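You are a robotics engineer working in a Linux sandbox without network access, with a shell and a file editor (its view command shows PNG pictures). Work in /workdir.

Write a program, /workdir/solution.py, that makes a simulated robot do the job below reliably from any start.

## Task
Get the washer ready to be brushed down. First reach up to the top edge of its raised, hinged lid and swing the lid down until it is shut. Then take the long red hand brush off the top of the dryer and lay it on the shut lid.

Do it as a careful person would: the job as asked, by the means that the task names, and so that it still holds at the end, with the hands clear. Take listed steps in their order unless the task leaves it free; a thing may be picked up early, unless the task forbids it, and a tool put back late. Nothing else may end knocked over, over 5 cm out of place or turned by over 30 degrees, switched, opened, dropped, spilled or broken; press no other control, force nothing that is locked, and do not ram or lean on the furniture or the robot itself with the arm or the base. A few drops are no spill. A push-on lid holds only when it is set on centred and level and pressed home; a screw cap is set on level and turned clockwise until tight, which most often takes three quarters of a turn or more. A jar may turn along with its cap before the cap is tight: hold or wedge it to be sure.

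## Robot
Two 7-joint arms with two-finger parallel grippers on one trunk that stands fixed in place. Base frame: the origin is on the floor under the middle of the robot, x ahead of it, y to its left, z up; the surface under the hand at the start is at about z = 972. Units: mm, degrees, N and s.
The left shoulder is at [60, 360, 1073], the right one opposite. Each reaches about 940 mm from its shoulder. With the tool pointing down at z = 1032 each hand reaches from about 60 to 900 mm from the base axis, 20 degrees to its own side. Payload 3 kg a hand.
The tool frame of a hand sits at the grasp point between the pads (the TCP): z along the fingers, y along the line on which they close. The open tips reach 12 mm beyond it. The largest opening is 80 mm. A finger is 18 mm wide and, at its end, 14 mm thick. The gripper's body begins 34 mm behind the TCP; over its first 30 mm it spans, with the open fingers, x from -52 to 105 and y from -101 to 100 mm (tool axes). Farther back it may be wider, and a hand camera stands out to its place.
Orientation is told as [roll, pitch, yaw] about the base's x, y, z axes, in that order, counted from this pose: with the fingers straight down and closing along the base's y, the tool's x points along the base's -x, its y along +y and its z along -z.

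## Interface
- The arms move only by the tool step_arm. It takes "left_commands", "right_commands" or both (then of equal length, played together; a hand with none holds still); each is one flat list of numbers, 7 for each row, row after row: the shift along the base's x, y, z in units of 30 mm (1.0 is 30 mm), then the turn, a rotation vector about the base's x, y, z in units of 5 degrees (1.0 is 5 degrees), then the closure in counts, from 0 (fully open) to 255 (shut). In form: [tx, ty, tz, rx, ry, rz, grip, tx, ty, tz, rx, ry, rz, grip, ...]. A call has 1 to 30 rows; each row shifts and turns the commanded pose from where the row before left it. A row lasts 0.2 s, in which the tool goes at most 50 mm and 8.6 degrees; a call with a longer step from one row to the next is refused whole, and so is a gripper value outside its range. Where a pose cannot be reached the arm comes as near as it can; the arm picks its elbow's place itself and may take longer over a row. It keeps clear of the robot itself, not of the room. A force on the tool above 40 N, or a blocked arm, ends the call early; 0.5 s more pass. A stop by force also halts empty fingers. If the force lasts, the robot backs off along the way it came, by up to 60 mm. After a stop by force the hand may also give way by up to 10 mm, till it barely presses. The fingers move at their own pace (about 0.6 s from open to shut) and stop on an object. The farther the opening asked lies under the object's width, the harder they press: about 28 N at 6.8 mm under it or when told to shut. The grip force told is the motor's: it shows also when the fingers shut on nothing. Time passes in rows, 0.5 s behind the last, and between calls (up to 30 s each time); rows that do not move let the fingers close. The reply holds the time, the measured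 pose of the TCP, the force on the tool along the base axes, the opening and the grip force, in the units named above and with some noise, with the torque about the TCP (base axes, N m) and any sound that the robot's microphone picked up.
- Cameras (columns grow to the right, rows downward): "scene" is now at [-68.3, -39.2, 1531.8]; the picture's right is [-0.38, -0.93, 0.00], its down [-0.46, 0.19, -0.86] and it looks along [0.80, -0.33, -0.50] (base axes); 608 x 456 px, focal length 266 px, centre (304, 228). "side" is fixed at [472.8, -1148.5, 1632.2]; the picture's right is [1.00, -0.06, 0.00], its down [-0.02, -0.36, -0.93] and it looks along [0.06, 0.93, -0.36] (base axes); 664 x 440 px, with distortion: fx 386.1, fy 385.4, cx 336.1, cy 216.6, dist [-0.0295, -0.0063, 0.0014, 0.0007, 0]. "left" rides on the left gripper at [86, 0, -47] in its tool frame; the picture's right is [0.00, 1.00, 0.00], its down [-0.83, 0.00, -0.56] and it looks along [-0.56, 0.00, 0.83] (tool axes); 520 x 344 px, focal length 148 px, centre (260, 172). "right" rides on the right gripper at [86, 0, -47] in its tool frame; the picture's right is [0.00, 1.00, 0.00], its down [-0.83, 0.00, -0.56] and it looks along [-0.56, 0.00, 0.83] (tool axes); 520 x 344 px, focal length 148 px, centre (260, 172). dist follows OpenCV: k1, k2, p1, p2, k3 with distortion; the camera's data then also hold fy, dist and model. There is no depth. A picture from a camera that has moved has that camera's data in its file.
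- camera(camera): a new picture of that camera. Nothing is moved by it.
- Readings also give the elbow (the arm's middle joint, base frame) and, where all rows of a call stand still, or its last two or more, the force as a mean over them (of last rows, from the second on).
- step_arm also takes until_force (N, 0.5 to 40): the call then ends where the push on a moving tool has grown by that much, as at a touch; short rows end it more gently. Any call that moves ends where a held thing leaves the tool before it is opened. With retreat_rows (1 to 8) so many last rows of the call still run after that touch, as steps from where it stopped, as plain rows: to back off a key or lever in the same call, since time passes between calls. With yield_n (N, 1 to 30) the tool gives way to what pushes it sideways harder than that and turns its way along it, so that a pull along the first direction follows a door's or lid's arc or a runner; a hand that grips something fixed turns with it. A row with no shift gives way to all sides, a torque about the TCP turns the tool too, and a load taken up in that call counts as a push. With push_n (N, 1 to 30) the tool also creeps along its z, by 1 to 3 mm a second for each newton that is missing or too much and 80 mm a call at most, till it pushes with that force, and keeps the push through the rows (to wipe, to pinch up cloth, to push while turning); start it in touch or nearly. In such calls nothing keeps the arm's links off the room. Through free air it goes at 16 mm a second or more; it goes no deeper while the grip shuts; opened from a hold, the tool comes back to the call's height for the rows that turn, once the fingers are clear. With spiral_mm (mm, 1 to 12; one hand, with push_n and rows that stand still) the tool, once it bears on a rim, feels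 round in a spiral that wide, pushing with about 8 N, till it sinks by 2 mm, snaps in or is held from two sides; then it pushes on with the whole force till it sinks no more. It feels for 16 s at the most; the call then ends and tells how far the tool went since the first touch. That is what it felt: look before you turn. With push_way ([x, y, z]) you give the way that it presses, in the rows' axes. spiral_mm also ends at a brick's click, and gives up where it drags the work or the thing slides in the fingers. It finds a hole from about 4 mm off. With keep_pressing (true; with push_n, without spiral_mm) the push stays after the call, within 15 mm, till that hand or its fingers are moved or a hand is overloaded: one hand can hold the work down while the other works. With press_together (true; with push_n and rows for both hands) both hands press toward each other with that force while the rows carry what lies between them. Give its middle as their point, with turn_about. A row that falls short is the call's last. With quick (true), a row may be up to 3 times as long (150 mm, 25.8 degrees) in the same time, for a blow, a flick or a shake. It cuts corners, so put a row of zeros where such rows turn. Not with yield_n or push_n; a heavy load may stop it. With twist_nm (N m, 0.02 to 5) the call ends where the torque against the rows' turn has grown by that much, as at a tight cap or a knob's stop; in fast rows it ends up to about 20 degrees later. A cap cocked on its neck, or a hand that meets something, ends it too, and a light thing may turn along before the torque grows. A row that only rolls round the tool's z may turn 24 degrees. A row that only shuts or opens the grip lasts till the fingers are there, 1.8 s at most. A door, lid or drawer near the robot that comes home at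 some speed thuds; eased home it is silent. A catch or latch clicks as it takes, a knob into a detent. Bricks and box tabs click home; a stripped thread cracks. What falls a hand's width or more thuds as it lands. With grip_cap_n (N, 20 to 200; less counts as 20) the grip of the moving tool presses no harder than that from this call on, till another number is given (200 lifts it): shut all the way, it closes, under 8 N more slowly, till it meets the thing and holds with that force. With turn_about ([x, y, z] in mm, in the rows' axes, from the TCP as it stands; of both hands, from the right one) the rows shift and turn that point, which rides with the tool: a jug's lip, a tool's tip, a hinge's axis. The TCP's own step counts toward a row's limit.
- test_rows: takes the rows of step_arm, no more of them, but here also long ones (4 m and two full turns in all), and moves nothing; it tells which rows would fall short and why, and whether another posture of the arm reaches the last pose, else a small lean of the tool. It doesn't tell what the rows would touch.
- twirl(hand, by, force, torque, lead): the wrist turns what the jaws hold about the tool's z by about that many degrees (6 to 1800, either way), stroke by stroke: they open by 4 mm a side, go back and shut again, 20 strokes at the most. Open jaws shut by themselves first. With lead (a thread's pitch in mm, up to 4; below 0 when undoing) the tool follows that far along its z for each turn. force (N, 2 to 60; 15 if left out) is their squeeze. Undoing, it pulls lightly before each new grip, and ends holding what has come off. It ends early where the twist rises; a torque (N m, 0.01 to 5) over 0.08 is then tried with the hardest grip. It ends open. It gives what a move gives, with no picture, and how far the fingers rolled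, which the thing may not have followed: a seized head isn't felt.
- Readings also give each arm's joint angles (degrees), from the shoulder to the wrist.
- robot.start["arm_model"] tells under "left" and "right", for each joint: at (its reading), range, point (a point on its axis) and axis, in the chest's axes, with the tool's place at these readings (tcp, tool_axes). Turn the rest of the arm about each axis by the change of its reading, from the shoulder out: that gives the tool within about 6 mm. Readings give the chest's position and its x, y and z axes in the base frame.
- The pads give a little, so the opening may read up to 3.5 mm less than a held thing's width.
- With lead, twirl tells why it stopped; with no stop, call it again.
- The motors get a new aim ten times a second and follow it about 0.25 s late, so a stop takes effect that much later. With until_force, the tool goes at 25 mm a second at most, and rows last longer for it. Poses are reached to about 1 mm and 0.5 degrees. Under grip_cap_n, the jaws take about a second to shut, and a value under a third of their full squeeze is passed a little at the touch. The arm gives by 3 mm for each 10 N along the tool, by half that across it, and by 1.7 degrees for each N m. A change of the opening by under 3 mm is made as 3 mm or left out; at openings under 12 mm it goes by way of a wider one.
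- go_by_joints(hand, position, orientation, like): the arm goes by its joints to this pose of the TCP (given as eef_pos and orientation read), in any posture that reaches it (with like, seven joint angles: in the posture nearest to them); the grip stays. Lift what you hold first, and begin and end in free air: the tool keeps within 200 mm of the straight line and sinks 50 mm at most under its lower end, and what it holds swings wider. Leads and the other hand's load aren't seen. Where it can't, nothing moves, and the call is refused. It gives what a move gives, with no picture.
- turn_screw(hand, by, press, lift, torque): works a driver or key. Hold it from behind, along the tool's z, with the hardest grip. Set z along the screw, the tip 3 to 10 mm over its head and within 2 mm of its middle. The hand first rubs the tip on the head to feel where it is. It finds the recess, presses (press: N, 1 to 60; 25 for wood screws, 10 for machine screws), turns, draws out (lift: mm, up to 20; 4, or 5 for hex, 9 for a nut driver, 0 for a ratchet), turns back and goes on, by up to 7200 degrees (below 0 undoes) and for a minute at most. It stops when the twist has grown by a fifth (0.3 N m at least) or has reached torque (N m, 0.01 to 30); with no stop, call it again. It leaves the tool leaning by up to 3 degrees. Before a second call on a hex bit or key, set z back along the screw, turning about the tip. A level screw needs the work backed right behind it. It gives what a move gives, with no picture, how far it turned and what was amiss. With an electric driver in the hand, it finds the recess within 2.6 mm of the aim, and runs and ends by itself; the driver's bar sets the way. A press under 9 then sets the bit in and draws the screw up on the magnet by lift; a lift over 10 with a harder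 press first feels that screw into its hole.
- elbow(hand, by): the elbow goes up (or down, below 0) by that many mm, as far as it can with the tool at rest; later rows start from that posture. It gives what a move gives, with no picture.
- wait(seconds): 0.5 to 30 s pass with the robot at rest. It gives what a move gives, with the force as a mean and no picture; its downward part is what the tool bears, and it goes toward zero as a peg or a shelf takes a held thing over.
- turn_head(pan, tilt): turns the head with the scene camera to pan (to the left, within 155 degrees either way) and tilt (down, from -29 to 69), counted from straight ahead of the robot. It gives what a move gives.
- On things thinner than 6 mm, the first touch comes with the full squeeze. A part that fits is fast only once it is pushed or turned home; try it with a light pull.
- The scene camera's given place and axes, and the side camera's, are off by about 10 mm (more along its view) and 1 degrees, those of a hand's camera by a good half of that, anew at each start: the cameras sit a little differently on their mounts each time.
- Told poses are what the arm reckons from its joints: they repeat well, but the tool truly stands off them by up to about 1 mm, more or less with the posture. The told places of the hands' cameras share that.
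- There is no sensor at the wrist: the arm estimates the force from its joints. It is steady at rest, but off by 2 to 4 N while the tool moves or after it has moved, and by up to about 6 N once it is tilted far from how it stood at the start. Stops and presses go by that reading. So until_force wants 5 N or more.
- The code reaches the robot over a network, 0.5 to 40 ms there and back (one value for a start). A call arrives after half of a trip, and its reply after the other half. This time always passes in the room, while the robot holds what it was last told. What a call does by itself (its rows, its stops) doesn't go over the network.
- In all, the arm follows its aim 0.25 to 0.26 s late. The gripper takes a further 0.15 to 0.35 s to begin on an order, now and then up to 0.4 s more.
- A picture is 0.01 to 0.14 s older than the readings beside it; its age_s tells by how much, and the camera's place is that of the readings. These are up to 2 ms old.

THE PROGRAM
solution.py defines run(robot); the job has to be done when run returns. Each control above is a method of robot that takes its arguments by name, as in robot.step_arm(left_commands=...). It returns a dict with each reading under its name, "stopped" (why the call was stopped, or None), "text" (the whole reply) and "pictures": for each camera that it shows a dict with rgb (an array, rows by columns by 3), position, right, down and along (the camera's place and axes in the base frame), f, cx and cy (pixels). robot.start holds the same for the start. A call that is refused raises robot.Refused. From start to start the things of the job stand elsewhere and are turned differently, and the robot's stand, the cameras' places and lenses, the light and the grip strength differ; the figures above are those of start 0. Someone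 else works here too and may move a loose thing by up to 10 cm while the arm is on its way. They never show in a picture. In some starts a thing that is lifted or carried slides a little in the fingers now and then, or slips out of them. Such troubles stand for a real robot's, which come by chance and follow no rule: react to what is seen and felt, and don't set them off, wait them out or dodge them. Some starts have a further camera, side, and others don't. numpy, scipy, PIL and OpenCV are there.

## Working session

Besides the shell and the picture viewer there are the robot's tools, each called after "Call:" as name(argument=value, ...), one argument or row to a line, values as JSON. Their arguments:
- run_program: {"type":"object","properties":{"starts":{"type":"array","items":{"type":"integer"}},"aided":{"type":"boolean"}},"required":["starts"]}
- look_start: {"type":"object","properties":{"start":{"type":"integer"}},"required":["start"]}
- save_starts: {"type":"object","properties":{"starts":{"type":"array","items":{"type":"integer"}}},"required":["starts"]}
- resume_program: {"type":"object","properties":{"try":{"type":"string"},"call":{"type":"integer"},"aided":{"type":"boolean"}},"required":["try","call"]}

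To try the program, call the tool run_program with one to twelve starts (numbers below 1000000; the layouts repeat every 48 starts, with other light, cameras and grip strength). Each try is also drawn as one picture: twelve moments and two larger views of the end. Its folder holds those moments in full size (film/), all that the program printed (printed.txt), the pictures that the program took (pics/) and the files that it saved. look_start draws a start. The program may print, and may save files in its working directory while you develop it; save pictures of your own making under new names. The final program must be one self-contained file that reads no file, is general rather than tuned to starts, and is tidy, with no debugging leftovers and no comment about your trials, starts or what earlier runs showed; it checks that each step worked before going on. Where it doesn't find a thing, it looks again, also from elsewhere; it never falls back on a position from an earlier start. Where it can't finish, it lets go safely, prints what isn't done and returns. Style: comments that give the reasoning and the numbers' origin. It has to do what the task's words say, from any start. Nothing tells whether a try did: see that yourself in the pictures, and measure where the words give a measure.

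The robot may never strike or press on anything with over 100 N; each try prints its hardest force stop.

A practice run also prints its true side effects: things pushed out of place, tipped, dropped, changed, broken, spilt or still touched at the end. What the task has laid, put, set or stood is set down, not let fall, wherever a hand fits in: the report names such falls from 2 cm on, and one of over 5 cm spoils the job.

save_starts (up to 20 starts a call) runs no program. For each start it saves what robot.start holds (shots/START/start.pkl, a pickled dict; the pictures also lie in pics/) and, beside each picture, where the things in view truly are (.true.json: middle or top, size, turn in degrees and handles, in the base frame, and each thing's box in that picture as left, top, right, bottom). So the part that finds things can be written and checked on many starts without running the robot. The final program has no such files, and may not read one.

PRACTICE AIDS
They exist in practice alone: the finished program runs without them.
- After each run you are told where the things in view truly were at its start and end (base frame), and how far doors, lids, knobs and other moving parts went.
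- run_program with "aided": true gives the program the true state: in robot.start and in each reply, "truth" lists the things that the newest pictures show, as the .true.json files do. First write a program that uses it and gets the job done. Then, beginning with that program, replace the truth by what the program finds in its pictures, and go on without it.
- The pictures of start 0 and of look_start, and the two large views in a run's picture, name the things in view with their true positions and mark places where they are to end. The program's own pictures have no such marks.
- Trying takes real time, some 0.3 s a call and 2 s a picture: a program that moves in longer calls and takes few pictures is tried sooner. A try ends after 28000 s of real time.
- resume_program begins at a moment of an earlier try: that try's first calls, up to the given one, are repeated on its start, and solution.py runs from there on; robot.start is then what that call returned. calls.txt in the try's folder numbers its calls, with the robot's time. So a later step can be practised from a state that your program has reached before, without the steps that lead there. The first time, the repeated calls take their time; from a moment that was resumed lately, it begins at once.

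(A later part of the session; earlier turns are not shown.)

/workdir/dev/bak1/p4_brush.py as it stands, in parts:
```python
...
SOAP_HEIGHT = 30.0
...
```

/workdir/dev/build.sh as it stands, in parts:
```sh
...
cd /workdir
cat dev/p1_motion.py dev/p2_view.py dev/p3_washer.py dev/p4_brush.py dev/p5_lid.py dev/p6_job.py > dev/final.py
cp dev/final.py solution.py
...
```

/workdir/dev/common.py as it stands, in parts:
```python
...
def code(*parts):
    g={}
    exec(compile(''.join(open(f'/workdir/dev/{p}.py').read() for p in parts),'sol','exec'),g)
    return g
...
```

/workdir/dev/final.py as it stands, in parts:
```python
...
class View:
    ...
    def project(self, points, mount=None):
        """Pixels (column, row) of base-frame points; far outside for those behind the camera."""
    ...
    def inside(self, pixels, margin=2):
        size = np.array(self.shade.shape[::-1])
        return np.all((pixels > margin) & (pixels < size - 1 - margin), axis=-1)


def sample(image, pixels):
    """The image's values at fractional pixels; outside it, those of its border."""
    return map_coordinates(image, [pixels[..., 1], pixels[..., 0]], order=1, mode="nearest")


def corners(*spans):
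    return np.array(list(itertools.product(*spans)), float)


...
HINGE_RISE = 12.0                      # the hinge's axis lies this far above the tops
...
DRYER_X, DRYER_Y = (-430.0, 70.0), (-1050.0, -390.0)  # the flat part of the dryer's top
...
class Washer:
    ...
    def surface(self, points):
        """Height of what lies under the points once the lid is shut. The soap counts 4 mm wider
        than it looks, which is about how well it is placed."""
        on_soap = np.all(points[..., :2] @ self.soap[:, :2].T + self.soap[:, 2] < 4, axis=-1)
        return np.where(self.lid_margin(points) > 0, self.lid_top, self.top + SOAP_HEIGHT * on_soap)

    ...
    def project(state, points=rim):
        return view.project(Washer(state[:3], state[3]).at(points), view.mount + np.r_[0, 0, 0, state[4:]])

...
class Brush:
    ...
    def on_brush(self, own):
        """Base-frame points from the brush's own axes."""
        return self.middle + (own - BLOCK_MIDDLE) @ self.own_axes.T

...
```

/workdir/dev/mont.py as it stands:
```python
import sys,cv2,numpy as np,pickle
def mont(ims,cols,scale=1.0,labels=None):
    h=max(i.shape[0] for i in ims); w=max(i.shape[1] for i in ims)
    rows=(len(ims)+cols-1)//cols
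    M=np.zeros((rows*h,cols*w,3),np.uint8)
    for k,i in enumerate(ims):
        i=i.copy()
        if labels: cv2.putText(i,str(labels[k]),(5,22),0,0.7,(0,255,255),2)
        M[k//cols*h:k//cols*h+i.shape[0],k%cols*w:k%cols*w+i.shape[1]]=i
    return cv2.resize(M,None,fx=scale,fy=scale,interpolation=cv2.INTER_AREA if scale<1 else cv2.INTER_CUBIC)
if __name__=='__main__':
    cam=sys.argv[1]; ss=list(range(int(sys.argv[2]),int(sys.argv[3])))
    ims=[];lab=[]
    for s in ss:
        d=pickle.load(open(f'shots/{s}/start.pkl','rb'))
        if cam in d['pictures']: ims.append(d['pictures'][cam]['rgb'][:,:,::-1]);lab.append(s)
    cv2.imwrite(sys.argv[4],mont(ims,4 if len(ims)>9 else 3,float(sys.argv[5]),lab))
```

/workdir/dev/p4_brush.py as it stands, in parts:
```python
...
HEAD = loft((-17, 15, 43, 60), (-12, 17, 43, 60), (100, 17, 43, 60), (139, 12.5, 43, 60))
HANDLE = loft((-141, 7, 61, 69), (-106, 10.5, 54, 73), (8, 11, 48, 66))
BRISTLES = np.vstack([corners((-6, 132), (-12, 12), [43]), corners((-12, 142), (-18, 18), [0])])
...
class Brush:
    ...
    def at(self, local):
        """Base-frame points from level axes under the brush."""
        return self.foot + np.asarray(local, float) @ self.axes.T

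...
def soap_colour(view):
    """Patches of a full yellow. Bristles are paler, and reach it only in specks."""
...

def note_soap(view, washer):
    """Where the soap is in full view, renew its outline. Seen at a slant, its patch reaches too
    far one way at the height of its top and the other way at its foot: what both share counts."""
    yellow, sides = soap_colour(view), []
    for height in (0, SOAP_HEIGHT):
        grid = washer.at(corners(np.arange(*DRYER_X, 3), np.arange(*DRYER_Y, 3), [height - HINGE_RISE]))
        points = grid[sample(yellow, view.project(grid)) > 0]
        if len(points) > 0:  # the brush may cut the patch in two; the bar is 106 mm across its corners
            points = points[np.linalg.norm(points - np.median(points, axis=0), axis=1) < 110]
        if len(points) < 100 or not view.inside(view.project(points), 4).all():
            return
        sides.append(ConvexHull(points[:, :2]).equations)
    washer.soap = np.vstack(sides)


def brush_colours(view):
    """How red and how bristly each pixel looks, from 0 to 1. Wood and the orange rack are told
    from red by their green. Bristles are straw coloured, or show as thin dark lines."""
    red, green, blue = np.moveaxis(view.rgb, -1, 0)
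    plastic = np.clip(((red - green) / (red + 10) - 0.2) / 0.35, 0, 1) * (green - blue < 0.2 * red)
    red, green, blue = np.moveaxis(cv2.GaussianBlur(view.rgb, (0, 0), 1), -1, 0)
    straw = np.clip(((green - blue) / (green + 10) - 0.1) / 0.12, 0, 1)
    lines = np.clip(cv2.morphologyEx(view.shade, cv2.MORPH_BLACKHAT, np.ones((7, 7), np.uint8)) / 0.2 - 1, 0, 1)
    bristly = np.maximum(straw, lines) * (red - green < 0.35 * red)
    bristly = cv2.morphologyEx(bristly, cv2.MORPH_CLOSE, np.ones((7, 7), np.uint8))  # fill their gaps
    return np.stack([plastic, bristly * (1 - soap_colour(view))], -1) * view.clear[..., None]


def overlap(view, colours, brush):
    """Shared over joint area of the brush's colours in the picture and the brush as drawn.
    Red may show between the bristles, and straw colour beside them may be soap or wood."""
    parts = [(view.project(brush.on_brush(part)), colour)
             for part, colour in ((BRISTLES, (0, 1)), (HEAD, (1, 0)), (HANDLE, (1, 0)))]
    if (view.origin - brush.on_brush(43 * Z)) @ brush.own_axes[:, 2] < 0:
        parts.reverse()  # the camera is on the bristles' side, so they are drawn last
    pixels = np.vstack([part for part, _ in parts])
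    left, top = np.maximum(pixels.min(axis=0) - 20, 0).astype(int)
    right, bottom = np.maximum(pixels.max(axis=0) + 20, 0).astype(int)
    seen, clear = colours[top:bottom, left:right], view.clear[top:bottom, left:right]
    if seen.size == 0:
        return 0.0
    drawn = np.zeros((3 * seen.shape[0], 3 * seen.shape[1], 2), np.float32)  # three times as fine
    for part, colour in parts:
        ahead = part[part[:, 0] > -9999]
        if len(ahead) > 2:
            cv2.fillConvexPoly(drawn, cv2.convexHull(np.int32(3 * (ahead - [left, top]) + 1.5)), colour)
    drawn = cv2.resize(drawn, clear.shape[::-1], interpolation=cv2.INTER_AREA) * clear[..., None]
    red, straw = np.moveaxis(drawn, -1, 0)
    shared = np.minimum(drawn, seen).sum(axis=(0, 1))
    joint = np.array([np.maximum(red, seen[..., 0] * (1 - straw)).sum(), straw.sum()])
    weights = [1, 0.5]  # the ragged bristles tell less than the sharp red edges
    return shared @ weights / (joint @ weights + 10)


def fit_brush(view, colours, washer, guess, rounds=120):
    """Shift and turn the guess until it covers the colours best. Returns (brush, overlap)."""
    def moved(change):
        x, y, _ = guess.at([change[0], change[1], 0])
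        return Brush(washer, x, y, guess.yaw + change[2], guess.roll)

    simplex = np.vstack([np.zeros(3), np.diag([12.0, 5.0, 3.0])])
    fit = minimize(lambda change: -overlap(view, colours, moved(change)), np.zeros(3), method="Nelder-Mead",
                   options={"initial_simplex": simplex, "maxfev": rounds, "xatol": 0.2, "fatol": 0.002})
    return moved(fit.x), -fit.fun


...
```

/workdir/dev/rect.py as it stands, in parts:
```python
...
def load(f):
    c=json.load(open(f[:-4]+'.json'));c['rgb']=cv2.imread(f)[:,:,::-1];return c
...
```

```bash
cd /workdir; cat dev/common.py; cat > dev/t18.py <<'EOF'
from common import *
import numpy as np,pickle,cv2,glob
def G(): return code('p1_motion','p2_view','p3_washer','p4_brush','p5_lid','p6_job')
class A: pass
def data(g):
    for f in sorted(glob.glob('/workdir/runs/030_start*/data.pkl')):
        D=pickle.load(open(f,'rb'));W=None
        for i,d in enumerate(D):
            if W is None: W=g['Washer'](d['hinge'],d['yaw'])
            v=g['View'](d['pic'],d['mount']);a=A();a.position,a.attitude=d['pos'],d['att'];g['mask_hand'](v,a)
            yield f.split('/')[-2][9:]+':%d'%i,d,v,W
if __name__=='__main__':
    g=G()
    for n,d,v,W in data(g):
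        if d['tag']=='look' : 
            t=d['brush'];print(n,d['tag'],t and (np.round(t['centre']),t['yaw'],t['tilt'],{k:t[k] for k in t if k not in('centre','yaw','tilt','name','box')}))
EOF
cd dev; python3 t18.py | head -70
```

```text
import pickle,json,glob,sys,time
sys.path.insert(0,'/workdir/dev')
from mont import mont
def truth(s):
    T={}
    for f in glob.glob(f'/workdir/shots/{s}/pics/*.true.json'):
        for t in json.load(open(f))['things']: T[t['name']]=t
    return T
def start(s): return pickle.load(open(f'/workdir/shots/{s}/start.pkl','rb'))
def code(*parts):
    g={}
    exec(compile(''.join(open(f'/workdir/dev/{p}.py').read() for p in parts),'sol','exec'),g)
    return g
def loadpic(f):
    import cv2
    c=json.load(open(f[:-4]+'.json'));c['rgb']=cv2.imread(f)[:,:,::-1];return c
1:0 look (array([ 661., -484., 1011.]), -1.0, 0, {'size': [284.0, 36.0, 78.0], 'foot_top_z': [972.0, 1050.0], 'handles': [[577.0, -482.0, 1035.0]]})
1:1 look (array([ 661., -484., 1011.]), -1.0, 0, {'size': [284.0, 36.0, 78.0], 'foot_top_z': [972.0, 1050.0], 'handles': [[577.0, -482.0, 1035.0]]})
1:2 look (array([ 530., -119., 1010.]), -20.0, 90, {'size': [284.0, 36.0, 78.0], 'foot_top_z': [992.0, 1028.0], 'handles': [[459.0, -67.0, 1010.0]]})
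1:3 look (array([ 530., -119., 1010.]), -20.0, 90, {'size': [284.0, 36.0, 78.0], 'foot_top_z': [992.0, 1028.0], 'handles': [[459.0, -67.0, 1010.0]]})
1:14 look (array([ 526.,  -58., 1022.]), 27.0, 177, {'size': [284.0, 36.0, 78.0], 'foot_top_z': [975.0, 1070.0], 'handles': [[449.0, -98.0, 1003.0]]})
1:15 look (array([ 526.,  -58., 1022.]), 27.0, 177, {'size': [284.0, 36.0, 78.0], 'foot_top_z': [975.0, 1070.0], 'handles': [[449.0, -98.0, 1003.0]]})
1:24 look (array([ 666., -678., 1021.]), 37.0, 175, {'size': [284.0, 36.0, 78.0], 'foot_top_z': [971.0, 1071.0], 'handles': [[601.0, -730.0, 991.0]]})
1:25 look (array([ 666., -678., 1021.]), 37.0, 175, {'size': [284.0, 36.0, 78.0], 'foot_top_z': [971.0, 1071.0], 'handles': [[601.0, -730.0, 991.0]]})
21:0 look (array([ 648., -435., 1011.]), 38.0, 0, {'size': [284.0, 36.0, 78.0], 'foot_top_z': [972.0, 1050.0], 'handles': [[581.0, -487.0, 1035.0]]})
21:1 look (array([ 648., -435., 1011.]), 38.0, 0, {'size': [284.0, 36.0, 78.0], 'foot_top_z': [972.0, 1050.0], 'handles': [[581.0, -487.0, 1035.0]]})
21:2 look (array([ 534., -139., 1010.]), -37.0, 90, {'size': [284.0, 36.0, 78.0], 'foot_top_z': [992.0, 1028.0], 'handles': [[451.0, -107.0, 1010.0]]})
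21:3 look (array([ 534., -139., 1010.]), -37.0, 90, {'size': [284.0, 36.0, 78.0], 'foot_top_z': [992.0, 1028.0], 'handles': [[451.0, -107.0, 1010.0]]})
21:14 look (array([ 540., -108., 1010.]), -126.0, 90, {'size': [284.0, 36.0, 78.0], 'foot_top_z': [992.0, 1028.0], 'handles': [[570.0, -25.0, 1010.0]]})
21:15 look (array([ 540., -108., 1010.]), -126.0, 90, {'size': [284.0, 36.0, 78.0], 'foot_top_z': [992.0, 1028.0], 'handles': [[570.0, -25.0, 1010.0]]})
21:25 look (array([ 738., -568., 1002.]), 158.0, 177, {'size': [284.0, 36.0, 78.0], 'foot_top_z': [955.0, 1050.0], 'handles': [[818.0, -600.0, 983.0]]})
21:26 look (array([ 738., -568., 1002.]), 158.0, 177, {'size': [284.0, 36.0, 78.0], 'foot_top_z': [955.0, 1050.0], 'handles': [[818.0, -600.0, 983.0]]})
22:0 look (array([ 522., -461., 1011.]), -171.0, 0, {'size': [284.0, 36.0, 78.0], 'foot_top_z': [972.0, 1050.0], 'handles': [[606.0, -447.0, 1035.0]]})
22:1 look (array([ 522., -461., 1011.]), -171.0, 0, {'size': [284.0, 36.0, 78.0], 'foot_top_z': [972.0, 1050.0], 'handles': [[606.0, -447.0, 1035.0]]})
22:2 look (array([ 551., -129., 1010.]), 128.0, 90, {'size': [284.0, 36.0, 78.0], 'foot_top_z': [992.0, 1028.0], 'handles': [[584.0, -211.0, 1010.0]]})
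22:3 look (array([ 551., -129., 1010.]), 128.0, 90, {'size': [284.0, 36.0, 78.0], 'foot_top_z': [992.0, 1028.0], 'handles': [[584.0, -211.0, 1010.0]]})
22:14 look (array([ 565., -146., 1010.]), -165.0, 90, {'size': [284.0, 36.0, 78.0], 'foot_top_z': [992.0, 1028.0], 'handles': [[654.0, -147.0, 1010.0]]})
22:15 look (array([ 565., -146., 1010.]), -165.0, 90, {'size': [284.0, 36.0, 78.0], 'foot_top_z': [992.0, 1028.0], 'handles': [[654.0, -147.0, 1010.0]]})
22:26 look (array([ 559., -204., 1010.]), -167.0, 90, {'size': [284.0, 36.0, 78.0], 'foot_top_z': [992.0, 1028.0], 'handles': [[648.0, -209.0, 1010.0]]})
22:27 look (array([ 559., -204., 1010.]), -167.0, 90, {'size': [284.0, 36.0, 78.0], 'foot_top_z': [992.0, 1028.0], 'handles': [[648.0, -209.0, 1010.0]]})
24:0 look (array([ 438., -439., 1011.]), -119.0, 0, {'size': [284.0, 36.0, 78.0], 'foot_top_z': [972.0, 1050.0], 'handles': [[479.0, -365.0, 1035.0]]})
24:1 look (array([ 438., -439., 1011.]), -119.0, 0, {'size': [284.0, 36.0, 78.0], 'foot_top_z': [972.0, 1050.0], 'handles': [[479.0, -365.0, 1035.0]]})
24:2 look (array([ 509., -162., 1022.]), -42.0, 174, {'size': [284.0, 36.0, 78.0], 'foot_top_z': [971.0, 1072.0], 'handles': [[446.0, -104.0, 1004.0]]})
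24:3 look (array([ 509., -162., 1022.]), -42.0, 174, {'size': [284.0, 36.0, 78.0], 'foot_top_z': [971.0, 1072.0], 'handles': [[446.0, -104.0, 1004.0]]})
24:12 look (array([ 563., -135., 1022.]), 23.0, 177, {'size': [284.0, 36.0, 78.0], 'foot_top_z': [975.0, 1070.0], 'handles': [[483.0, -168.0, 1003.0]]})
24:13 look (array([ 563., -135., 1022.]), 23.0, 177, {'size': [284.0, 36.0, 78.0], 'foot_top_z': [975.0, 1070.0], 'handles': [[483.0, -168.0, 1003.0]]})
24:22 look (array([ 527., -734., 1024.]), -48.0, 167, {'size': [284.0, 36.0, 78.0], 'foot_top_z': [956.0, 1093.0], 'handles': [[470.0, -667.0, 1018.0]]})
24:23 look (array([ 527., -734., 1024.]), -48.0, 167, {'size': [284.0, 36.0, 78.0], 'foot_top_z': [956.0, 1093.0], 'handles': [[470.0, -667.0, 1018.0]]})
26:0 look (array([ 531., -458., 1011.]), -133.0, 0, {'size': [284.0, 36.0, 78.0], 'foot_top_z': [972.0, 1050.0], 'handles': [[589.0, -396.0, 1035.0]]})
26:1 look (array([ 531., -458., 1011.]), -133.0, 0, {'size': [284.0, 36.0, 78.0], 'foot_top_z': [972.0, 1050.0], 'handles': [[589.0, -396.0, 1035.0]]})
26:2 look (array([ 620., -151., 1010.]), 163.0, 90, {'size': [284.0, 36.0, 78.0], 'foot_top_z': [992.0, 1028.0], 'handles': [[694.0, -199.0, 1010.0]]})
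26:3 look (array([ 620., -151., 1010.]), 163.0, 90, {'size': [284.0, 36.0, 78.0], 'foot_top_z': [992.0, 1028.0], 'handles': [[694.0, -199.0, 1010.0]]})
26:14 look (array([ 624., -146., 1010.]), -145.0, 90, {'size': [284.0, 36.0, 78.0], 'foot_top_z': [992.0, 1028.0], 'handles': [[707.0, -118.0, 1010.0]]})
26:15 look (array([ 624., -146., 1010.]), -145.0, 90, {'size': [284.0, 36.0, 78.0], 'foot_top_z': [992.0, 1028.0], 'handles': [[707.0, -118.0, 1010.0]]})
26:26 look (array([ 631., -773., 1020.]), 153.0, 90, {'size': [284.0, 36.0, 78.0], 'foot_top_z': [1002.0, 1038.0], 'handles': [[695.0, -833.0, 1020.0]]})
26:27 look (array([ 631., -773., 1020.]), 153.0, 90, {'size': [284.0, 36.0, 78.0], 'foot_top_z': [1002.0, 1038.0], 'handles': [[695.0, -833.0, 1020.0]]})
3:0 look (array([ 845., -502., 1011.]), 124.0, 0, {'size': [284.0, 36.0, 78.0], 'foot_top_z': [972.0, 1050.0], 'handles': [[893.0, -572.0, 1035.0]]})
3:1 look (array([ 845., -502., 1011.]), 124.0, 0, {'size': [284.0, 36.0, 78.0], 'foot_top_z': [972.0, 1050.0], 'handles': [[893.0, -572.0, 1035.0]]})
3:2 look (array([ 581., -106., 1010.]), 39.0, 90, {'size': [284.0, 36.0, 78.0], 'foot_top_z': [992.0, 1028.0], 'handles': [[499.0, -140.0, 1010.0]]})
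3:3 look (array([ 581., -106., 1010.]), 39.0, 90, {'size': [284.0, 36.0, 78.0], 'foot_top_z': [992.0, 1028.0], 'handles': [[499.0, -140.0, 1010.0]]})
3:14 look (array([ 593., -102., 1010.]), 47.0, 90, {'size': [284.0, 36.0, 78.0], 'foot_top_z': [992.0, 1028.0], 'handles': [[517.0, -147.0, 1010.0]]})
3:15 look (array([ 593., -102., 1010.]), 47.0, 90, {'size': [284.0, 36.0, 78.0], 'foot_top_z': [992.0, 1028.0], 'handles': [[517.0, -147.0, 1010.0]]})
3:26 look (array([ 715., -617., 1007.]), 35.0, 85, {'size': [284.0, 36.0, 78.0], 'foot_top_z': [968.0, 1046.0], 'handles': [[632.0, -645.0, 1020.0]]})
3:27 look (array([ 715., -617., 1007.]), 35.0, 85, {'size': [284.0, 36.0, 78.0], 'foot_top_z': [968.0, 1046.0], 'handles': [[632.0, -645.0, 1020.0]]})
30:0 look (array([ 469., -601., 1011.]), 44.0, 0, {'size': [284.0, 36.0, 78.0], 'foot_top_z': [972.0, 1050.0], 'handles': [[408.0, -660.0, 1035.0]]})
30:1 look (array([ 469., -601., 1011.]), 44.0, 0, {'size': [284.0, 36.0, 78.0], 'foot_top_z': [972.0, 1050.0], 'handles': [[408.0, -660.0, 1035.0]]})
30:2 look (array([ 525., -124., 1010.]), 15.0, 90, {'size': [284.0, 36.0, 78.0], 'foot_top_z': [992.0, 1028.0], 'handles': [[449.0, -169.0, 1010.0]]})
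30:3 look (array([ 525., -124., 1010.]), 15.0, 90, {'size': [284.0, 36.0, 78.0], 'foot_top_z': [992.0, 1028.0], 'handles': [[449.0, -169.0, 1010.0]]})
30:14 look (array([ 532., -144., 1010.]), -47.0, 90, {'size': [284.0, 36.0, 78.0], 'foot_top_z': [992.0, 1028.0], 'handles': [[457.0, -98.0, 1010.0]]})
30:15 look (array([ 532., -144., 1010.]), -47.0, 90, {'size': [284.0, 36.0, 78.0], 'foot_top_z': [992.0, 1028.0], 'handles': [[457.0, -98.0, 1010.0]]})
30:26 look (array([ 611., -653., 1020.]), -61.0, 90, {'size': [284.0, 36.0, 78.0], 'foot_top_z': [1002.0, 1038.0], 'handles': [[549.0, -591.0, 1020.0]]})
30:27 look (array([ 611., -653., 1020.]), -61.0, 90, {'size': [284.0, 36.0, 78.0], 'foot_top_z': [1002.0, 1038.0], 'handles': [[549.0, -591.0, 1020.0]]})
31:0 look (array([ 764., -485., 1011.]), -59.0, 0, {'size': [284.0, 36.0, 78.0], 'foot_top_z': [972.0, 1050.0], 'handles': [[720.0, -413.0, 1035.0]]})
31:1 look (array([ 764., -485., 1011.]), -59.0, 0, {'size': [284.0, 36.0, 78.0], 'foot_top_z': [972.0, 1050.0], 'handles': [[720.0, -413.0, 1035.0]]})
31:2 look (array([ 518., -216., 1021.]), -48.0, 162, {'size': [284.0, 36.0, 78.0], 'foot_top_z': [946.0, 1095.0], 'handles': [[463.0, -147.0, 1018.0]]})
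31:3 look (array([ 518., -216., 1021.]), -48.0, 162, {'size': [284.0, 36.0, 78.0], 'foot_top_z': [946.0, 1095.0], 'handles': [[463.0, -147.0, 1018.0]]})
31:12 look (array([ 553., -142., 1022.]), -3.0, 177, {'size': [284.0, 36.0, 78.0], 'foot_top_z': [975.0, 1070.0], 'handles': [[467.0, -137.0, 1003.0]]})
31:13 look (array([ 553., -142., 1022.]), -3.0, 177, {'size': [284.0, 36.0, 78.0], 'foot_top_z': [975.0, 1070.0], 'handles': [[467.0, -137.0, 1003.0]]})
31:22 look (array([ 560., -702., 1030.]), 17.0, 165, {'size': [284.0, 36.0, 78.0], 'foot_top_z': [956.0, 1104.0], 'handles': [[475.0, -726.0, 1027.0]]})
31:23 look (array([ 560., -702., 1030.]), 17.0, 165, {'size': [284.0, 36.0, 78.0], 'foot_top_z': [956.0, 1104.0], 'handles': [[475.0, -726.0, 1027.0]]})
```

```bash
cd /workdir/dev; cat > t19.py <<'EOF'
from t18 import *
import sys
def truthbrush(g,W,t):
    c=np.array(t['centre']);h=np.array(t['handles'][0]);yaw=t['yaw']
    if t['tilt']<45: roll=0
    elif t['tilt']>135: roll=180
    else:
        y=(h-c)@g['turn'](g['Z'],yaw)[:,1]; roll=90 if y<0 else -90
    b=g['Brush'](W,c[0],c[1],yaw,roll)
    p=b.on_brush(np.array([0,0,39.]))
    return g['Brush'](W,2*c[0]-p[0],2*c[1]-p[1],yaw,roll)
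def ev(g,verbose=True,tags=('look','hover','close')):
    R=[]
    for n,d,v,W in data(g):
        t=d['brush']
        if t is None: continue
        if d['tag'] not in tags:
            if d['tag']!='close': g['note_soap'](v,W)
            continue
        if d['tag']=='close':
            tb=truthbrush(g,W,t);b,sc=g['fit_brush'](v,g['brush_colours'](v),W,tb)
        else:
            b,sc=g['search_brush'](v,W);tb=truthbrush(g,W,t)
        inview=v.inside(v.project(tb.on_brush(np.array([[-140,0,65],[140,0,50.]])))).sum()
        if b is None: R.append((n,d['tag'],tb.roll,inview,sc,None));continue
        e=(b.on_brush(np.array([0,0,39.]))-t['centre'])@tb.axes;dy=(b.yaw-tb.yaw+180)%360-180
        R.append((n,d['tag'],tb.roll,inview,sc,(e,dy,b.roll)))
    return R
def summ(R):
    for tag in ('look','hover','close'):
        for roll in (0,90,180):
            S=[r for r in R if r[1]==tag and abs(r[2])==roll and (r[3]==2 or tag=='close')]
            if not S: continue
            ok=[r for r in S if r[5] and r[5][2]==r[2] and abs(r[5][1])<20]
            sc=np.array([r[4] for r in ok]);E=np.array([[*r[5][0],r[5][1]] for r in ok])
            print(tag,roll,'n',len(S),'ok',len(ok),'score min/10/med',np.percentile(sc,[0,10,50]).round(2),'err mean',E.mean(0).round(1),'rms',np.sqrt((E**2).mean(0)).round(1),'max',np.abs(E).max(0).round(0))
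    for r in R:
        bad=not r[5] or r[5][2]!=r[2] or abs(r[5][1])>8 or abs(r[5][0][0])>16 or abs(r[5][0][1])>7
        if (bad and r[4]>0.45) or (r[4]<0.6 and (r[3]==2 or r[1]=='close')): print('  ',r[:4],round(r[4],2),r[5] and (r[5][0].round(),round(r[5][1]),r[5][2]))
if __name__=='__main__':
    t=time.time();R=ev(G());summ(R);print(time.time()-t)
EOF
python3 t19.py
```

```text
look 0 n 16 ok 15 score min/10/med [0.83 0.85 0.87] err mean [ 0.7 -0.3  1.2  0.2] rms [2.8 2.1 1.4 0.5] max [5. 5. 2. 1.]
look 90 n 26 ok 26 score min/10/med [0.69 0.74 0.81] err mean [ 1.2  1.2 -3.8  0.8] rms [14.   8.9 11.1  2.5] max [49. 30. 30. 12.]
look 180 n 16 ok 16 score min/10/med [0.71 0.77 0.81] err mean [-0.4 -7.6 -6.4  0.5] rms [ 8.3 13.3 12.7  5.5] max [30. 39. 27. 17.]
hover 90 n 42 ok 42 score min/10/med [0.81 0.84 0.89] err mean [-1.2  0.4 -2.3 -0.1] rms [1.9 2.2 9.5 0.7] max [ 7.  9. 30.  4.]
hover 180 n 26 ok 26 score min/10/med [0.56 0.58 0.7 ] err mean [-7.   1.2 -5.2 -0.3] rms [ 9.   3.  11.8  1.7] max [18. 11. 27.  5.]
close 90 n 85 ok 85 score min/10/med [0.65 0.78 0.88] err mean [-1.5  0.3 -1.  -0.1] rms [4.6 1.8 7.3 1. ] max [27.  9. 30.  5.]
close 180 n 33 ok 33 score min/10/med [0.54 0.65 0.79] err mean [-0.7  1.6 -5.3 -0.6] rms [ 8.3  2.5 11.4  2.3] max [19.  8. 26.  9.]
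   ('1:2', 'look', -90, np.int64(1)) 0.75 (array([-4., -8.,  2.]), -1, -90)
   ('1:22', 'hover', 180, np.int64(2)) 0.56 (array([-9., -1.,  2.]), 1, 180)
   ('1:25', 'look', 180, np.int64(2)) 0.84 (array([ -0., -29., -17.]), -11, 180)
   ('1:31', 'hover', 180, np.int64(2)) 0.75 (array([ -5.,   9., -20.]), 4, 180)
   ('22:2', 'look', -90, np.int64(1)) 0.89 (array([ 6., 11.,  1.]), 0, -90)
   ('24:8', 'hover', 180, np.int64(2)) 0.59 (array([-10.,   2.,  -0.]), -1, 180)
   ('24:9', 'close', 180, np.int64(2)) 0.58 (array([-10.,   2.,  -0.]), 0, 180)
   ('24:10', 'hover', 180, np.int64(2)) 0.57 (array([-6.,  0., -0.]), -2, 180)
   ('24:18', 'hover', 180, np.int64(2)) 0.57 (array([-12.,   2.,   1.]), 0, 180)
   ('24:19', 'close', 180, np.int64(2)) 0.54 (array([12.,  3.,  1.]), 0, 180)
   ('24:20', 'hover', 180, np.int64(2)) 0.6 (array([-7.,  2.,  1.]), 0, 180)
   ('24:23', 'look', 180, np.int64(2)) 0.8 (array([ 30., -14., -21.]), 3, 180)
   ('24:27', 'close', 180, np.int64(1)) 0.65 (array([ -5.,   6., -21.]), -9, 180)
   ('24:29', 'close', 180, np.int64(2)) 0.73 (array([-11.,   8., -21.]), -4, 180)
   ('26:27', 'look', -90, np.int64(2)) 0.86 (array([-46.,  30., -29.]), 0, -90)
   ('26:32', 'close', -90, np.int64(1)) 0.79 (array([-27.,   2., -29.]), 0, -90)
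   ('3:27', 'look', -90, np.int64(2)) 0.82 (array([  4., -25., -15.]), 12, -90)
   ('3:28', 'hover', -90, np.int64(2)) 0.85 (array([ -7.,   9., -15.]), -4, -90)
   ('3:31', 'hover', -90, np.int64(1)) 0.85 (array([  2.,   9., -15.]), -4, -90)
   ('30:26', 'look', 90, np.int64(2)) 0.81 (array([ 17.,  15., -30.]), 1, 90)
   ('30:27', 'look', 90, np.int64(2)) 0.85 (array([ 49.,   7., -30.]), 1, 90)
   ('30:31', 'hover', 90, np.int64(1)) 0.9 (array([ 15.,  -8., -30.]), 0, 90)
   ('30:35', 'close', 90, np.int64(2)) 0.68 (array([-14.,  -9., -30.]), -5, 90)
   ('31:1', 'look', 0, np.int64(2)) 0.79 (array([ 46.,  20., -19.]), 2, -90)
   ('31:9', 'close', 180, np.int64(2)) 0.65 (array([19., -1., -1.]), -3, 180)
   ('31:22', 'look', 180, np.int64(2)) 0.86 (array([ -1., -12., -27.]), 5, 180)
   ('31:23', 'look', 180, np.int64(2)) 0.79 (array([ -5., -39., -27.]), 17, 180)
   ('31:24', 'hover', 180, np.int64(2)) 0.78 (array([-14.,  11., -27.]), -5, 180)
   ('31:28', 'hover', 180, np.int64(2)) 0.7 (array([-18.,  -2., -26.]), 0, 180)
   ('31:30', 'hover', 180, np.int64(2)) 0.7 (array([-17.,  -2., -26.]), 0, 180)
162.47206449508667
```

```bash
cd /workdir/dev; cat > t20.py <<'EOF'
from t19 import *
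from t16 import soap
g=G();ims=[];names=[]
want=sys.argv[1:]
for n,d,v,W in data(g):
    if not any(w.split(':')[0]==n.split(':')[0] for w in want): continue
    if d['tag']!='close': g['note_soap'](v,W)
    if n not in want: continue
    tb=truthbrush(g,W,d['brush'])
    b,sc=g['search_brush'](v,W) if d['tag']!='close' else g['fit_brush'](v,g['brush_colours'](v),W,tb)
    P=g['corners'](np.arange(300,1000,2),np.arange(-1100,200,2),[0]);P=P[W.surface(P)>W.top+25]
    print(n,len(P) and (P.mean(0).round(),np.ptp(P,axis=0)),d['soap'] and (d['soap']['centre'],d['soap']['yaw']))
    im=np.ascontiguousarray(d['pic']['rgb'][:,:,::-1]);c=im.copy()
    c[g['soap_colour'](v)>0]=(0,255,255)
    if b:
      for part,col in((g['BRISTLES'],(255,255,0)),(g['HEAD'],(0,255,0)),(g['HANDLE'],(0,255,0))):
        cv2.polylines(c,[cv2.convexHull(np.int32(v.project(b.on_brush(part))))],True,col,1)
    ims+=[im,c];names+=[n,'%.2f'%sc]
cv2.imwrite('/workdir/dev/m1.png',mont(ims,4,0.8,names))
EOF
python3 t20.py 26:0 26:27 30:0 30:27 31:1 31:22 24:8 24:19
```

```text
24:8 (array([ 513., -646.,    0.]), array([52., 72.,  0.])) ([519.0, -650.0, 987.0], -90.0)
24:19 (array([ 522., -633.,    0.]), array([48., 72.,  0.])) ([519.0, -650.0, 987.0], -90.0)
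26:0 (array([ 605., -762.,    0.]), array([50., 88.,  0.])) ([600.0, -762.0, 987.0], -90.0)
26:27 (array([ 619., -729.,    0.]), array([30., 18.,  0.])) ([600.0, -762.0, 987.0], -90.0)
30:0 (array([ 637., -651.,    0.]), array([46., 86.,  0.])) ([638.0, -650.0, 987.0], -90.0)
30:27 (array([ 637., -633.,    0.]), array([38., 38.,  0.])) ([638.0, -650.0, 987.0], -90.0)
31:1 (array([ 547., -707.,    0.]), array([46., 82.,  0.])) ([550.0, -710.0, 987.0], -90.0)
31:22 (array([ 543., -680.,    0.]), array([48., 38.,  0.])) ([550.0, -710.0, 987.0], -90.0)
```

View /workdir/dev/m1.png

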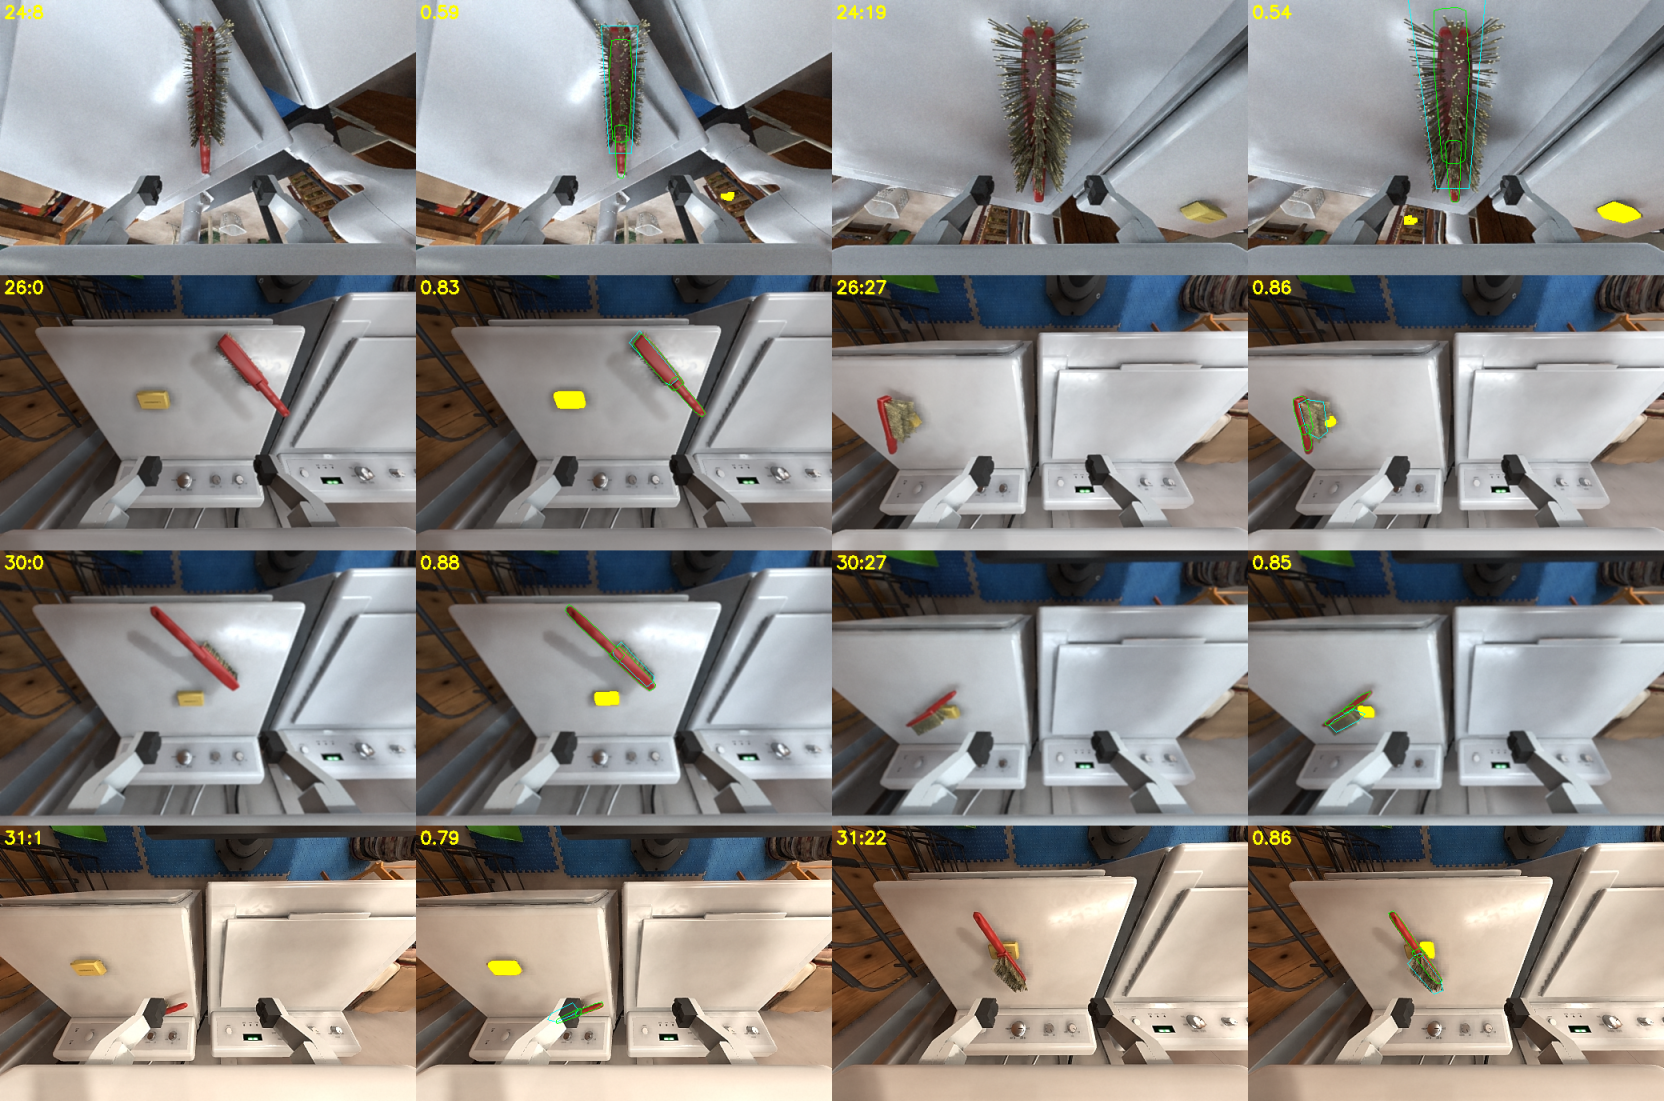

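```bash
cd /workdir/dev; mkdir -p bak2; cp p?_*.py bak2/; python3 - <<'EOF'
import re
s=open('p4_brush.py').read()
a=s.index('def note_soap');b=s.index('def brush_colours')
s=s[:a]+'''def note_soap(view, washer):
    """Note the soap's outline: where the dryer looks yellow both at the height of the soap's top
    and at its foot. The brush may hide a part of it, so an outline that agrees is kept."""
    yellow = soap_colour(view)
    points = washer.at(corners(np.arange(*DRYER_X, 3), np.arange(*DRYER_Y, 3), [-HINGE_RISE]))
    for height in (0, SOAP_HEIGHT):
        pixels = view.project(points + height * Z)
        points = points[view.inside(pixels) & (sample(yellow, pixels) > 0)]
    if len(points) > 0:  # the bar is 106 mm across its corners; specks farther off are not of it
        points = points[np.linalg.norm(points - np.median(points, axis=0), axis=1) < 100]
    if len(points) > 100 and np.mean(washer.surface(points) > washer.top) < 0.85:
        washer.soap = ConvexHull(points[:, :2]).equations


'''+s[b:]
a=s.index('def overlap');b=s.index('def fit_brush')
s=s[:a]+'''def silhouette(parts, corner, shape):
    """How much of each pixel of a window the convex parts cover; drawn three times as fine."""
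    fine = np.zeros((3 * shape[0], 3 * shape[1]), np.float32)
    for pixels in parts:
        ahead = pixels[pixels[:, 0] > -9999]
        if len(ahead) > 2:
            cv2.fillConvexPoly(fine, cv2.convexHull(np.int32(3 * (ahead - corner) + 1.5)), 1)
    return cv2.resize(fine, shape[::-1], interpolation=cv2.INTER_AREA)


def overlap(view, colours, brush):
    """Shared over joint area of the brush's colours in the picture and the brush as drawn.
    Straw colour beside the bristles does not count against it: that may be soap or wood."""
    parts = [view.project(brush.on_brush(part)) for part in (HEAD, HANDLE, BRISTLES)]
    left, top = np.maximum(np.vstack(parts).min(axis=0) - 20, 0).astype(int)
    right, bottom = np.maximum(np.vstack(parts).max(axis=0) + 20, 0).astype(int)
    clear = view.clear[top:bottom, left:right]
    if clear.size == 0:
        return 0.0
    red, straw = np.moveaxis(colours[top:bottom, left:right], -1, 0)
    body, bristles = (silhouette(some, [left, top], clear.shape) * clear for some in (parts[:2], parts[2:]))
    # Seen from the bristles' side, the body shows between them; from the other, it hides them.
    if (view.origin - brush.on_brush(43 * Z)) @ brush.own_axes[:, 2] > 0:
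        bristles *= 1 - body
    bare, weight = body * (1 - bristles), 0.5  # ragged bristles tell less than sharp red edges
    shared = np.minimum(bare, red) + weight * np.minimum(bristles, straw + red * body)
    joint = np.maximum(bare, red * (1 - body * bristles)) + weight * bristles
    return shared.sum() / (joint.sum() + SPARE)  # a few pixels alone must not give a good score


SPARE = 40
'''+s[b:]
open('p4_brush.py','w').write(s)
EOF
cat > t21.py <<'EOF'
from t19 import *
g=G()
exec(sys.argv[1],g)
t=time.time();R=ev(g);summ(R);print(time.time()-t)
EOF
(python3 t21.py "pass" > /tmp/a.txt &  python3 t21.py "BRISTLES = np.vstack([corners((-6, 132), (-13, 13), [43]), corners((-14, 144), (-23, 23), [0])])" > /tmp/b.txt; wait); cat /tmp/a.txt /tmp/b.txt
```

```text
look 0 n 16 ok 15 score min/10/med [0.82 0.82 0.84] err mean [ 1.  -0.4  1.2  0.2] rms [2.8 2.2 1.4 0.6] max [5. 5. 2. 1.]
look 90 n 26 ok 26 score min/10/med [0.68 0.72 0.79] err mean [3.1 0.6 0.2 0.5] rms [14.   3.3  6.3  1.9] max [67.  8. 30.  9.]
look 180 n 16 ok 16 score min/10/med [0.7  0.74 0.8 ] err mean [-1.1 -2.  -1.7 -0.3] rms [7.9 4.8 7.5 2. ] max [26. 14. 21.  5.]
hover 90 n 42 ok 42 score min/10/med [0.82 0.84 0.88] err mean [-0.8  0.2 -0.4 -0. ] rms [1.5 1.6 6.8 0.4] max [ 4.  5. 30.  1.]
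hover 180 n 26 ok 26 score min/10/med [0.61 0.64 0.77] err mean [-3.1  0.9 -0.5 -0.1] rms [6.1 2.1 5.8 1. ] max [11.  8. 21.  4.]
close 90 n 85 ok 85 score min/10/med [0.7  0.79 0.88] err mean [-1.3  0.2  0.6 -0. ] rms [3.3 1.7 3.6 0.8] max [15. 10. 30.  5.]
close 180 n 33 ok 33 score min/10/med [0.6  0.71 0.85] err mean [-1.8  0.8 -0.6 -0.1] rms [10.7  1.6  5.3  1.4] max [34.  3. 21.  5.]
   ('1:2', 'look', -90, np.int64(1)) 0.74 (array([-4., -8.,  2.]), 0, -90)
   ('1:21', 'close', 180, np.int64(2)) 0.73 (array([18.,  0.,  2.]), 1, 180)
   ('1:29', 'close', 180, np.int64(1)) 0.86 (array([-26.,   2.,  -4.]), 1, 180)
   ('1:31', 'hover', 180, np.int64(2)) 0.77 (array([ -6.,   8., -20.]), 4, 180)
   ('22:2', 'look', -90, np.int64(1)) 0.87 (array([ 4., 11.,  1.]), 0, -90)
   ('24:2', 'look', 180, np.int64(1)) 0.82 (array([ 1., -7., -1.]), 0, 180)
   ('24:9', 'close', 180, np.int64(2)) 0.67 (array([-34.,   3.,   1.]), -1, 180)
   ('24:23', 'look', 180, np.int64(2)) 0.79 (array([ 26., -14., -21.]), 3, 180)
   ('24:26', 'hover', 180, np.int64(1)) 0.9 (array([-17.,   0.,   2.]), -1, 180)
   ('26:30', 'hover', -90, np.int64(1)) 0.79 (array([30., -2.,  8.]), 3, -90)
   ('30:26', 'look', 90, np.int64(2)) 0.71 (array([16., -5.,  9.]), 9, 90)
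   ('30:27', 'look', 90, np.int64(2)) 0.79 (array([ 67.,   8., -30.]), 1, 90)
   ('30:31', 'hover', 90, np.int64(1)) 0.9 (array([ 11.,  -8., -30.]), 0, 90)
   ('30:35', 'close', 90, np.int64(2)) 0.7 (array([-15., -10., -30.]), -5, 90)
   ('31:1', 'look', 0, np.int64(2)) 0.7 (array([ 42.,  14., -19.]), -3, -90)
169.0478377342224
look 0 n 16 ok 15 score min/10/med [0.78 0.8  0.81] err mean [ 0.9 -0.3  1.2  0.3] rms [2.9 2.1 1.4 0.6] max [5. 5. 2. 2.]
look 90 n 26 ok 26 score min/10/med [0.64 0.69 0.77] err mean [3.1 0.6 0.1 0.5] rms [13.9  3.3  6.2  1.8] max [65.  8. 30.  8.]
look 180 n 16 ok 16 score min/10/med [0.68 0.73 0.78] err mean [-0.6 -1.8 -1.7 -0.5] rms [7.5 4.8 7.5 2.3] max [26. 14. 21.  5.]
hover 90 n 42 ok 42 score min/10/med [0.8  0.82 0.87] err mean [-0.8  0.2 -0.4  0. ] rms [1.7 1.6 6.8 0.5] max [ 5.  4. 30.  1.]
hover 180 n 26 ok 26 score min/10/med [0.56 0.58 0.74] err mean [-5.6  0.3 -1.3 -0.3] rms [8.6 1.3 7.1 0.9] max [13.  3. 21.  3.]
close 90 n 85 ok 85 score min/10/med [0.7  0.78 0.86] err mean [-0.1  0.3 -0.1  0. ] rms [4.  1.8 5.9 0.8] max [15. 11. 30.  4.]
close 180 n 33 ok 33 score min/10/med [0.52 0.68 0.84] err mean [ 0.7  0.3 -0.6 -0.4] rms [8.6 1.1 5.3 1.7] max [21.  3. 21.  6.]
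   ('1:2', 'look', -90, np.int64(1)) 0.71 (array([-4., -8.,  2.]), -1, -90)
   ('1:22', 'hover', 180, np.int64(2)) 0.57 (array([-13.,  -1.,   2.]), 0, 180)
   ('1:29', 'close', 180, np.int64(1)) 0.83 (array([-18.,   2.,  -4.]), 1, 180)
   ('22:2', 'look', -90, np.int64(1)) 0.84 (array([ 7., 11.,  1.]), 0, -90)
   ('24:8', 'hover', 180, np.int64(2)) 0.58 (array([-12.,   1.,  -0.]), -1, 180)
   ('24:9', 'close', 180, np.int64(2)) 0.52 (array([21., -0., -1.]), 0, 180)
   ('24:10', 'hover', 180, np.int64(2)) 0.58 (array([-6.,  1., -0.]), -1, 180)
   ('24:18', 'hover', 180, np.int64(2)) 0.56 (array([-11.,   1.,   1.]), 0, 180)
   ('24:19', 'close', 180, np.int64(2)) 0.58 (array([12.,  1.,  1.]), 0, 180)
   ('24:20', 'hover', 180, np.int64(2)) 0.59 (array([-12.,   2.,   1.]), -1, 180)
   ('24:23', 'look', 180, np.int64(2)) 0.78 (array([ 26., -14., -21.]), 2, 180)
   ('26:30', 'hover', -90, np.int64(1)) 0.78 (array([30., -2.,  8.]), 3, -90)
   ('30:26', 'look', 90, np.int64(2)) 0.69 (array([21., -4.,  7.]), 8, 90)
   ('30:27', 'look', 90, np.int64(2)) 0.78 (array([ 65.,   8., -30.]), 1, 90)
   ('30:31', 'hover', 90, np.int64(1)) 0.9 (array([ 11.,  -8., -30.]), 0, 90)
   ('30:35', 'close', 90, np.int64(2)) 0.7 (array([-15., -11., -30.]), -4, 90)
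   ('31:1', 'look', 0, np.int64(2)) 0.7 (array([ 42.,  14., -19.]), -3, -90)
   ('31:23', 'look', 180, np.int64(2)) 0.84 (array([-4.,  7.,  2.]), -1, 180)
171.36557745933533
```

```bash
cd /workdir/dev; grep -n "SPARE\|^BRISTLES\|def silhouette\|def note_soap" p4_brush.py; diff bak2/p6_job.py p6_job.py && echo p6 unchanged; cat t12.py; cat rep.py
```

```text
17:BRISTLES = np.vstack([corners((-6, 132), (-12, 12), [43]), corners((-12, 142), (-18, 18), [0])])
67:def note_soap(view, washer):
94:def silhouette(parts, corner, shape):
121:    return shared.sum() / (joint.sum() + SPARE)  # a few pixels alone must not give a good score
124:SPARE = 40
p6 unchanged
from common import *
from multiprocessing import Pool
globals().update(code('p1_motion','p2_view','p3_washer','p4_brush','p5_lid','p6_job'))
np.set_printoptions(precision=0,suppress=True,linewidth=200)
E=lambda v:Rotation.from_matrix(v@DOWN).as_euler('xyz',degrees=True)
def one(k):
    rng=np.random.default_rng(k);s=k%32
    class Rb: start=start(s)
    L,R=Arm(Rb,'left'),Arm(Rb,'right');T=truth(s);W=Washer(T['washer lid']['pivot'],0)
    B=T['hand brush'];c=np.array(B['centre']);d=c-np.array(B['handles'][0]);yaw=np.degrees(np.arctan2(d[1],d[0]))
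    mode=sys.argv[1];a=rng.uniform(0,7);off=np.array([np.cos(a),np.sin(a),0])
    if mode=='moved': c=c+100*off*rng.uniform(.5,1);roll=0;yaw+=rng.uniform(-15,15)
    else:
        t=rng.uniform();c=c+t*(W.at([-200,0,0])-c)+70*off;roll=rng.choice([0,90,-90,180]);yaw+=rng.uniform(-60,60)*min(1,3*t)
    b=Brush(W,c[0],c[1],yaw,roll);o=W.local(b.outline())
    if np.any(o[:,0]>np.where(o[:,1]>-365,42,87)): return None
    arm=L if W.local(b.foot)[1]>-LID_HALF_WIDTH and b.foot[1]>0 else R
    t=time.time()
    try: g,w=plan_move(arm,W,b,0);err=''
    except GiveUp as e: g=None;err=str(e)
    if g is None: return f"FAIL s{s} {arm.name} {b.foot} loc{W.local(b.foot)[:2]} yaw{yaw:.0f} r{roll} dist{np.linalg.norm((b.at(35*X)-arm.shoulder)[:2]):.0f} n{len(list(itertools.islice(grasps(arm,W,b,0),3)))} {err} {time.time()-t:.0f}s"
    return time.time()-t
with Pool(4) as P: r=[x for x in P.map(one,range(int(sys.argv[2]))) if x is not None]
ok=[x for x in r if not isinstance(x,str)];print(len(ok),'of',len(r),'max t',max(ok))
for x in r:
    if isinstance(x,str): print(x)
import sys,glob,re,os
# compact report of the logs of one run
for d in sorted(glob.glob(f'/workdir/runs/{sys.argv[1]}_*'),key=lambda d:int(d.split('start')[-1])):
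    L=open(d+'/log.txt').read().split('\n');o=[];worst=0;lid=True
    for l in L:
        m=re.match(r'(\w+) -> (.*) \[[\d.]+s\]$',l)
        e=re.search(r'err\[([^\]]*)\]',l)
        if e and lid: worst=max(worst,sum(float(x)**2 for x in e.group(1).split())**.5)
        if m:
            n,v=m.groups();v=re.sub(r'\s+',' ',v)
            if n=='find_lid_angle':o.append('ang'+v)
            elif n=='swing_lid':o.append(f'swing:{v[0]} err{worst:.0f}');lid=False
            elif n in('press_lid','carry'):o.append(n+':'+v[0])
            elif n in('search_brush','fit_brush'):
                k=re.findall(r'-?\d+\.?\d*',v)
                o.append(n[0].upper()+(f"{float(k[0]):.0f},{float(k[1]):.0f},{float(k[3]):.0f}{'' if k[4]=='0' else 'r'+k[4]}:{k[5][1:]}" if len(k)>5 else '-'))
        elif l.startswith('TRUTH'): o.append('\n  '+re.sub(r'array|\s+',' ',l[6:]))
        elif 'heard' in l: o.append('<'+l.split()[0]+' '+l[l.index('heard'):][7:-2]+'>')
        if 'stopped' in l and 'as was asked' not in l: o.append('!!'+l.split()[0]+l[l.index('hand):'):][6:40])
    print(os.path.basename(d)[4:],*o)
```

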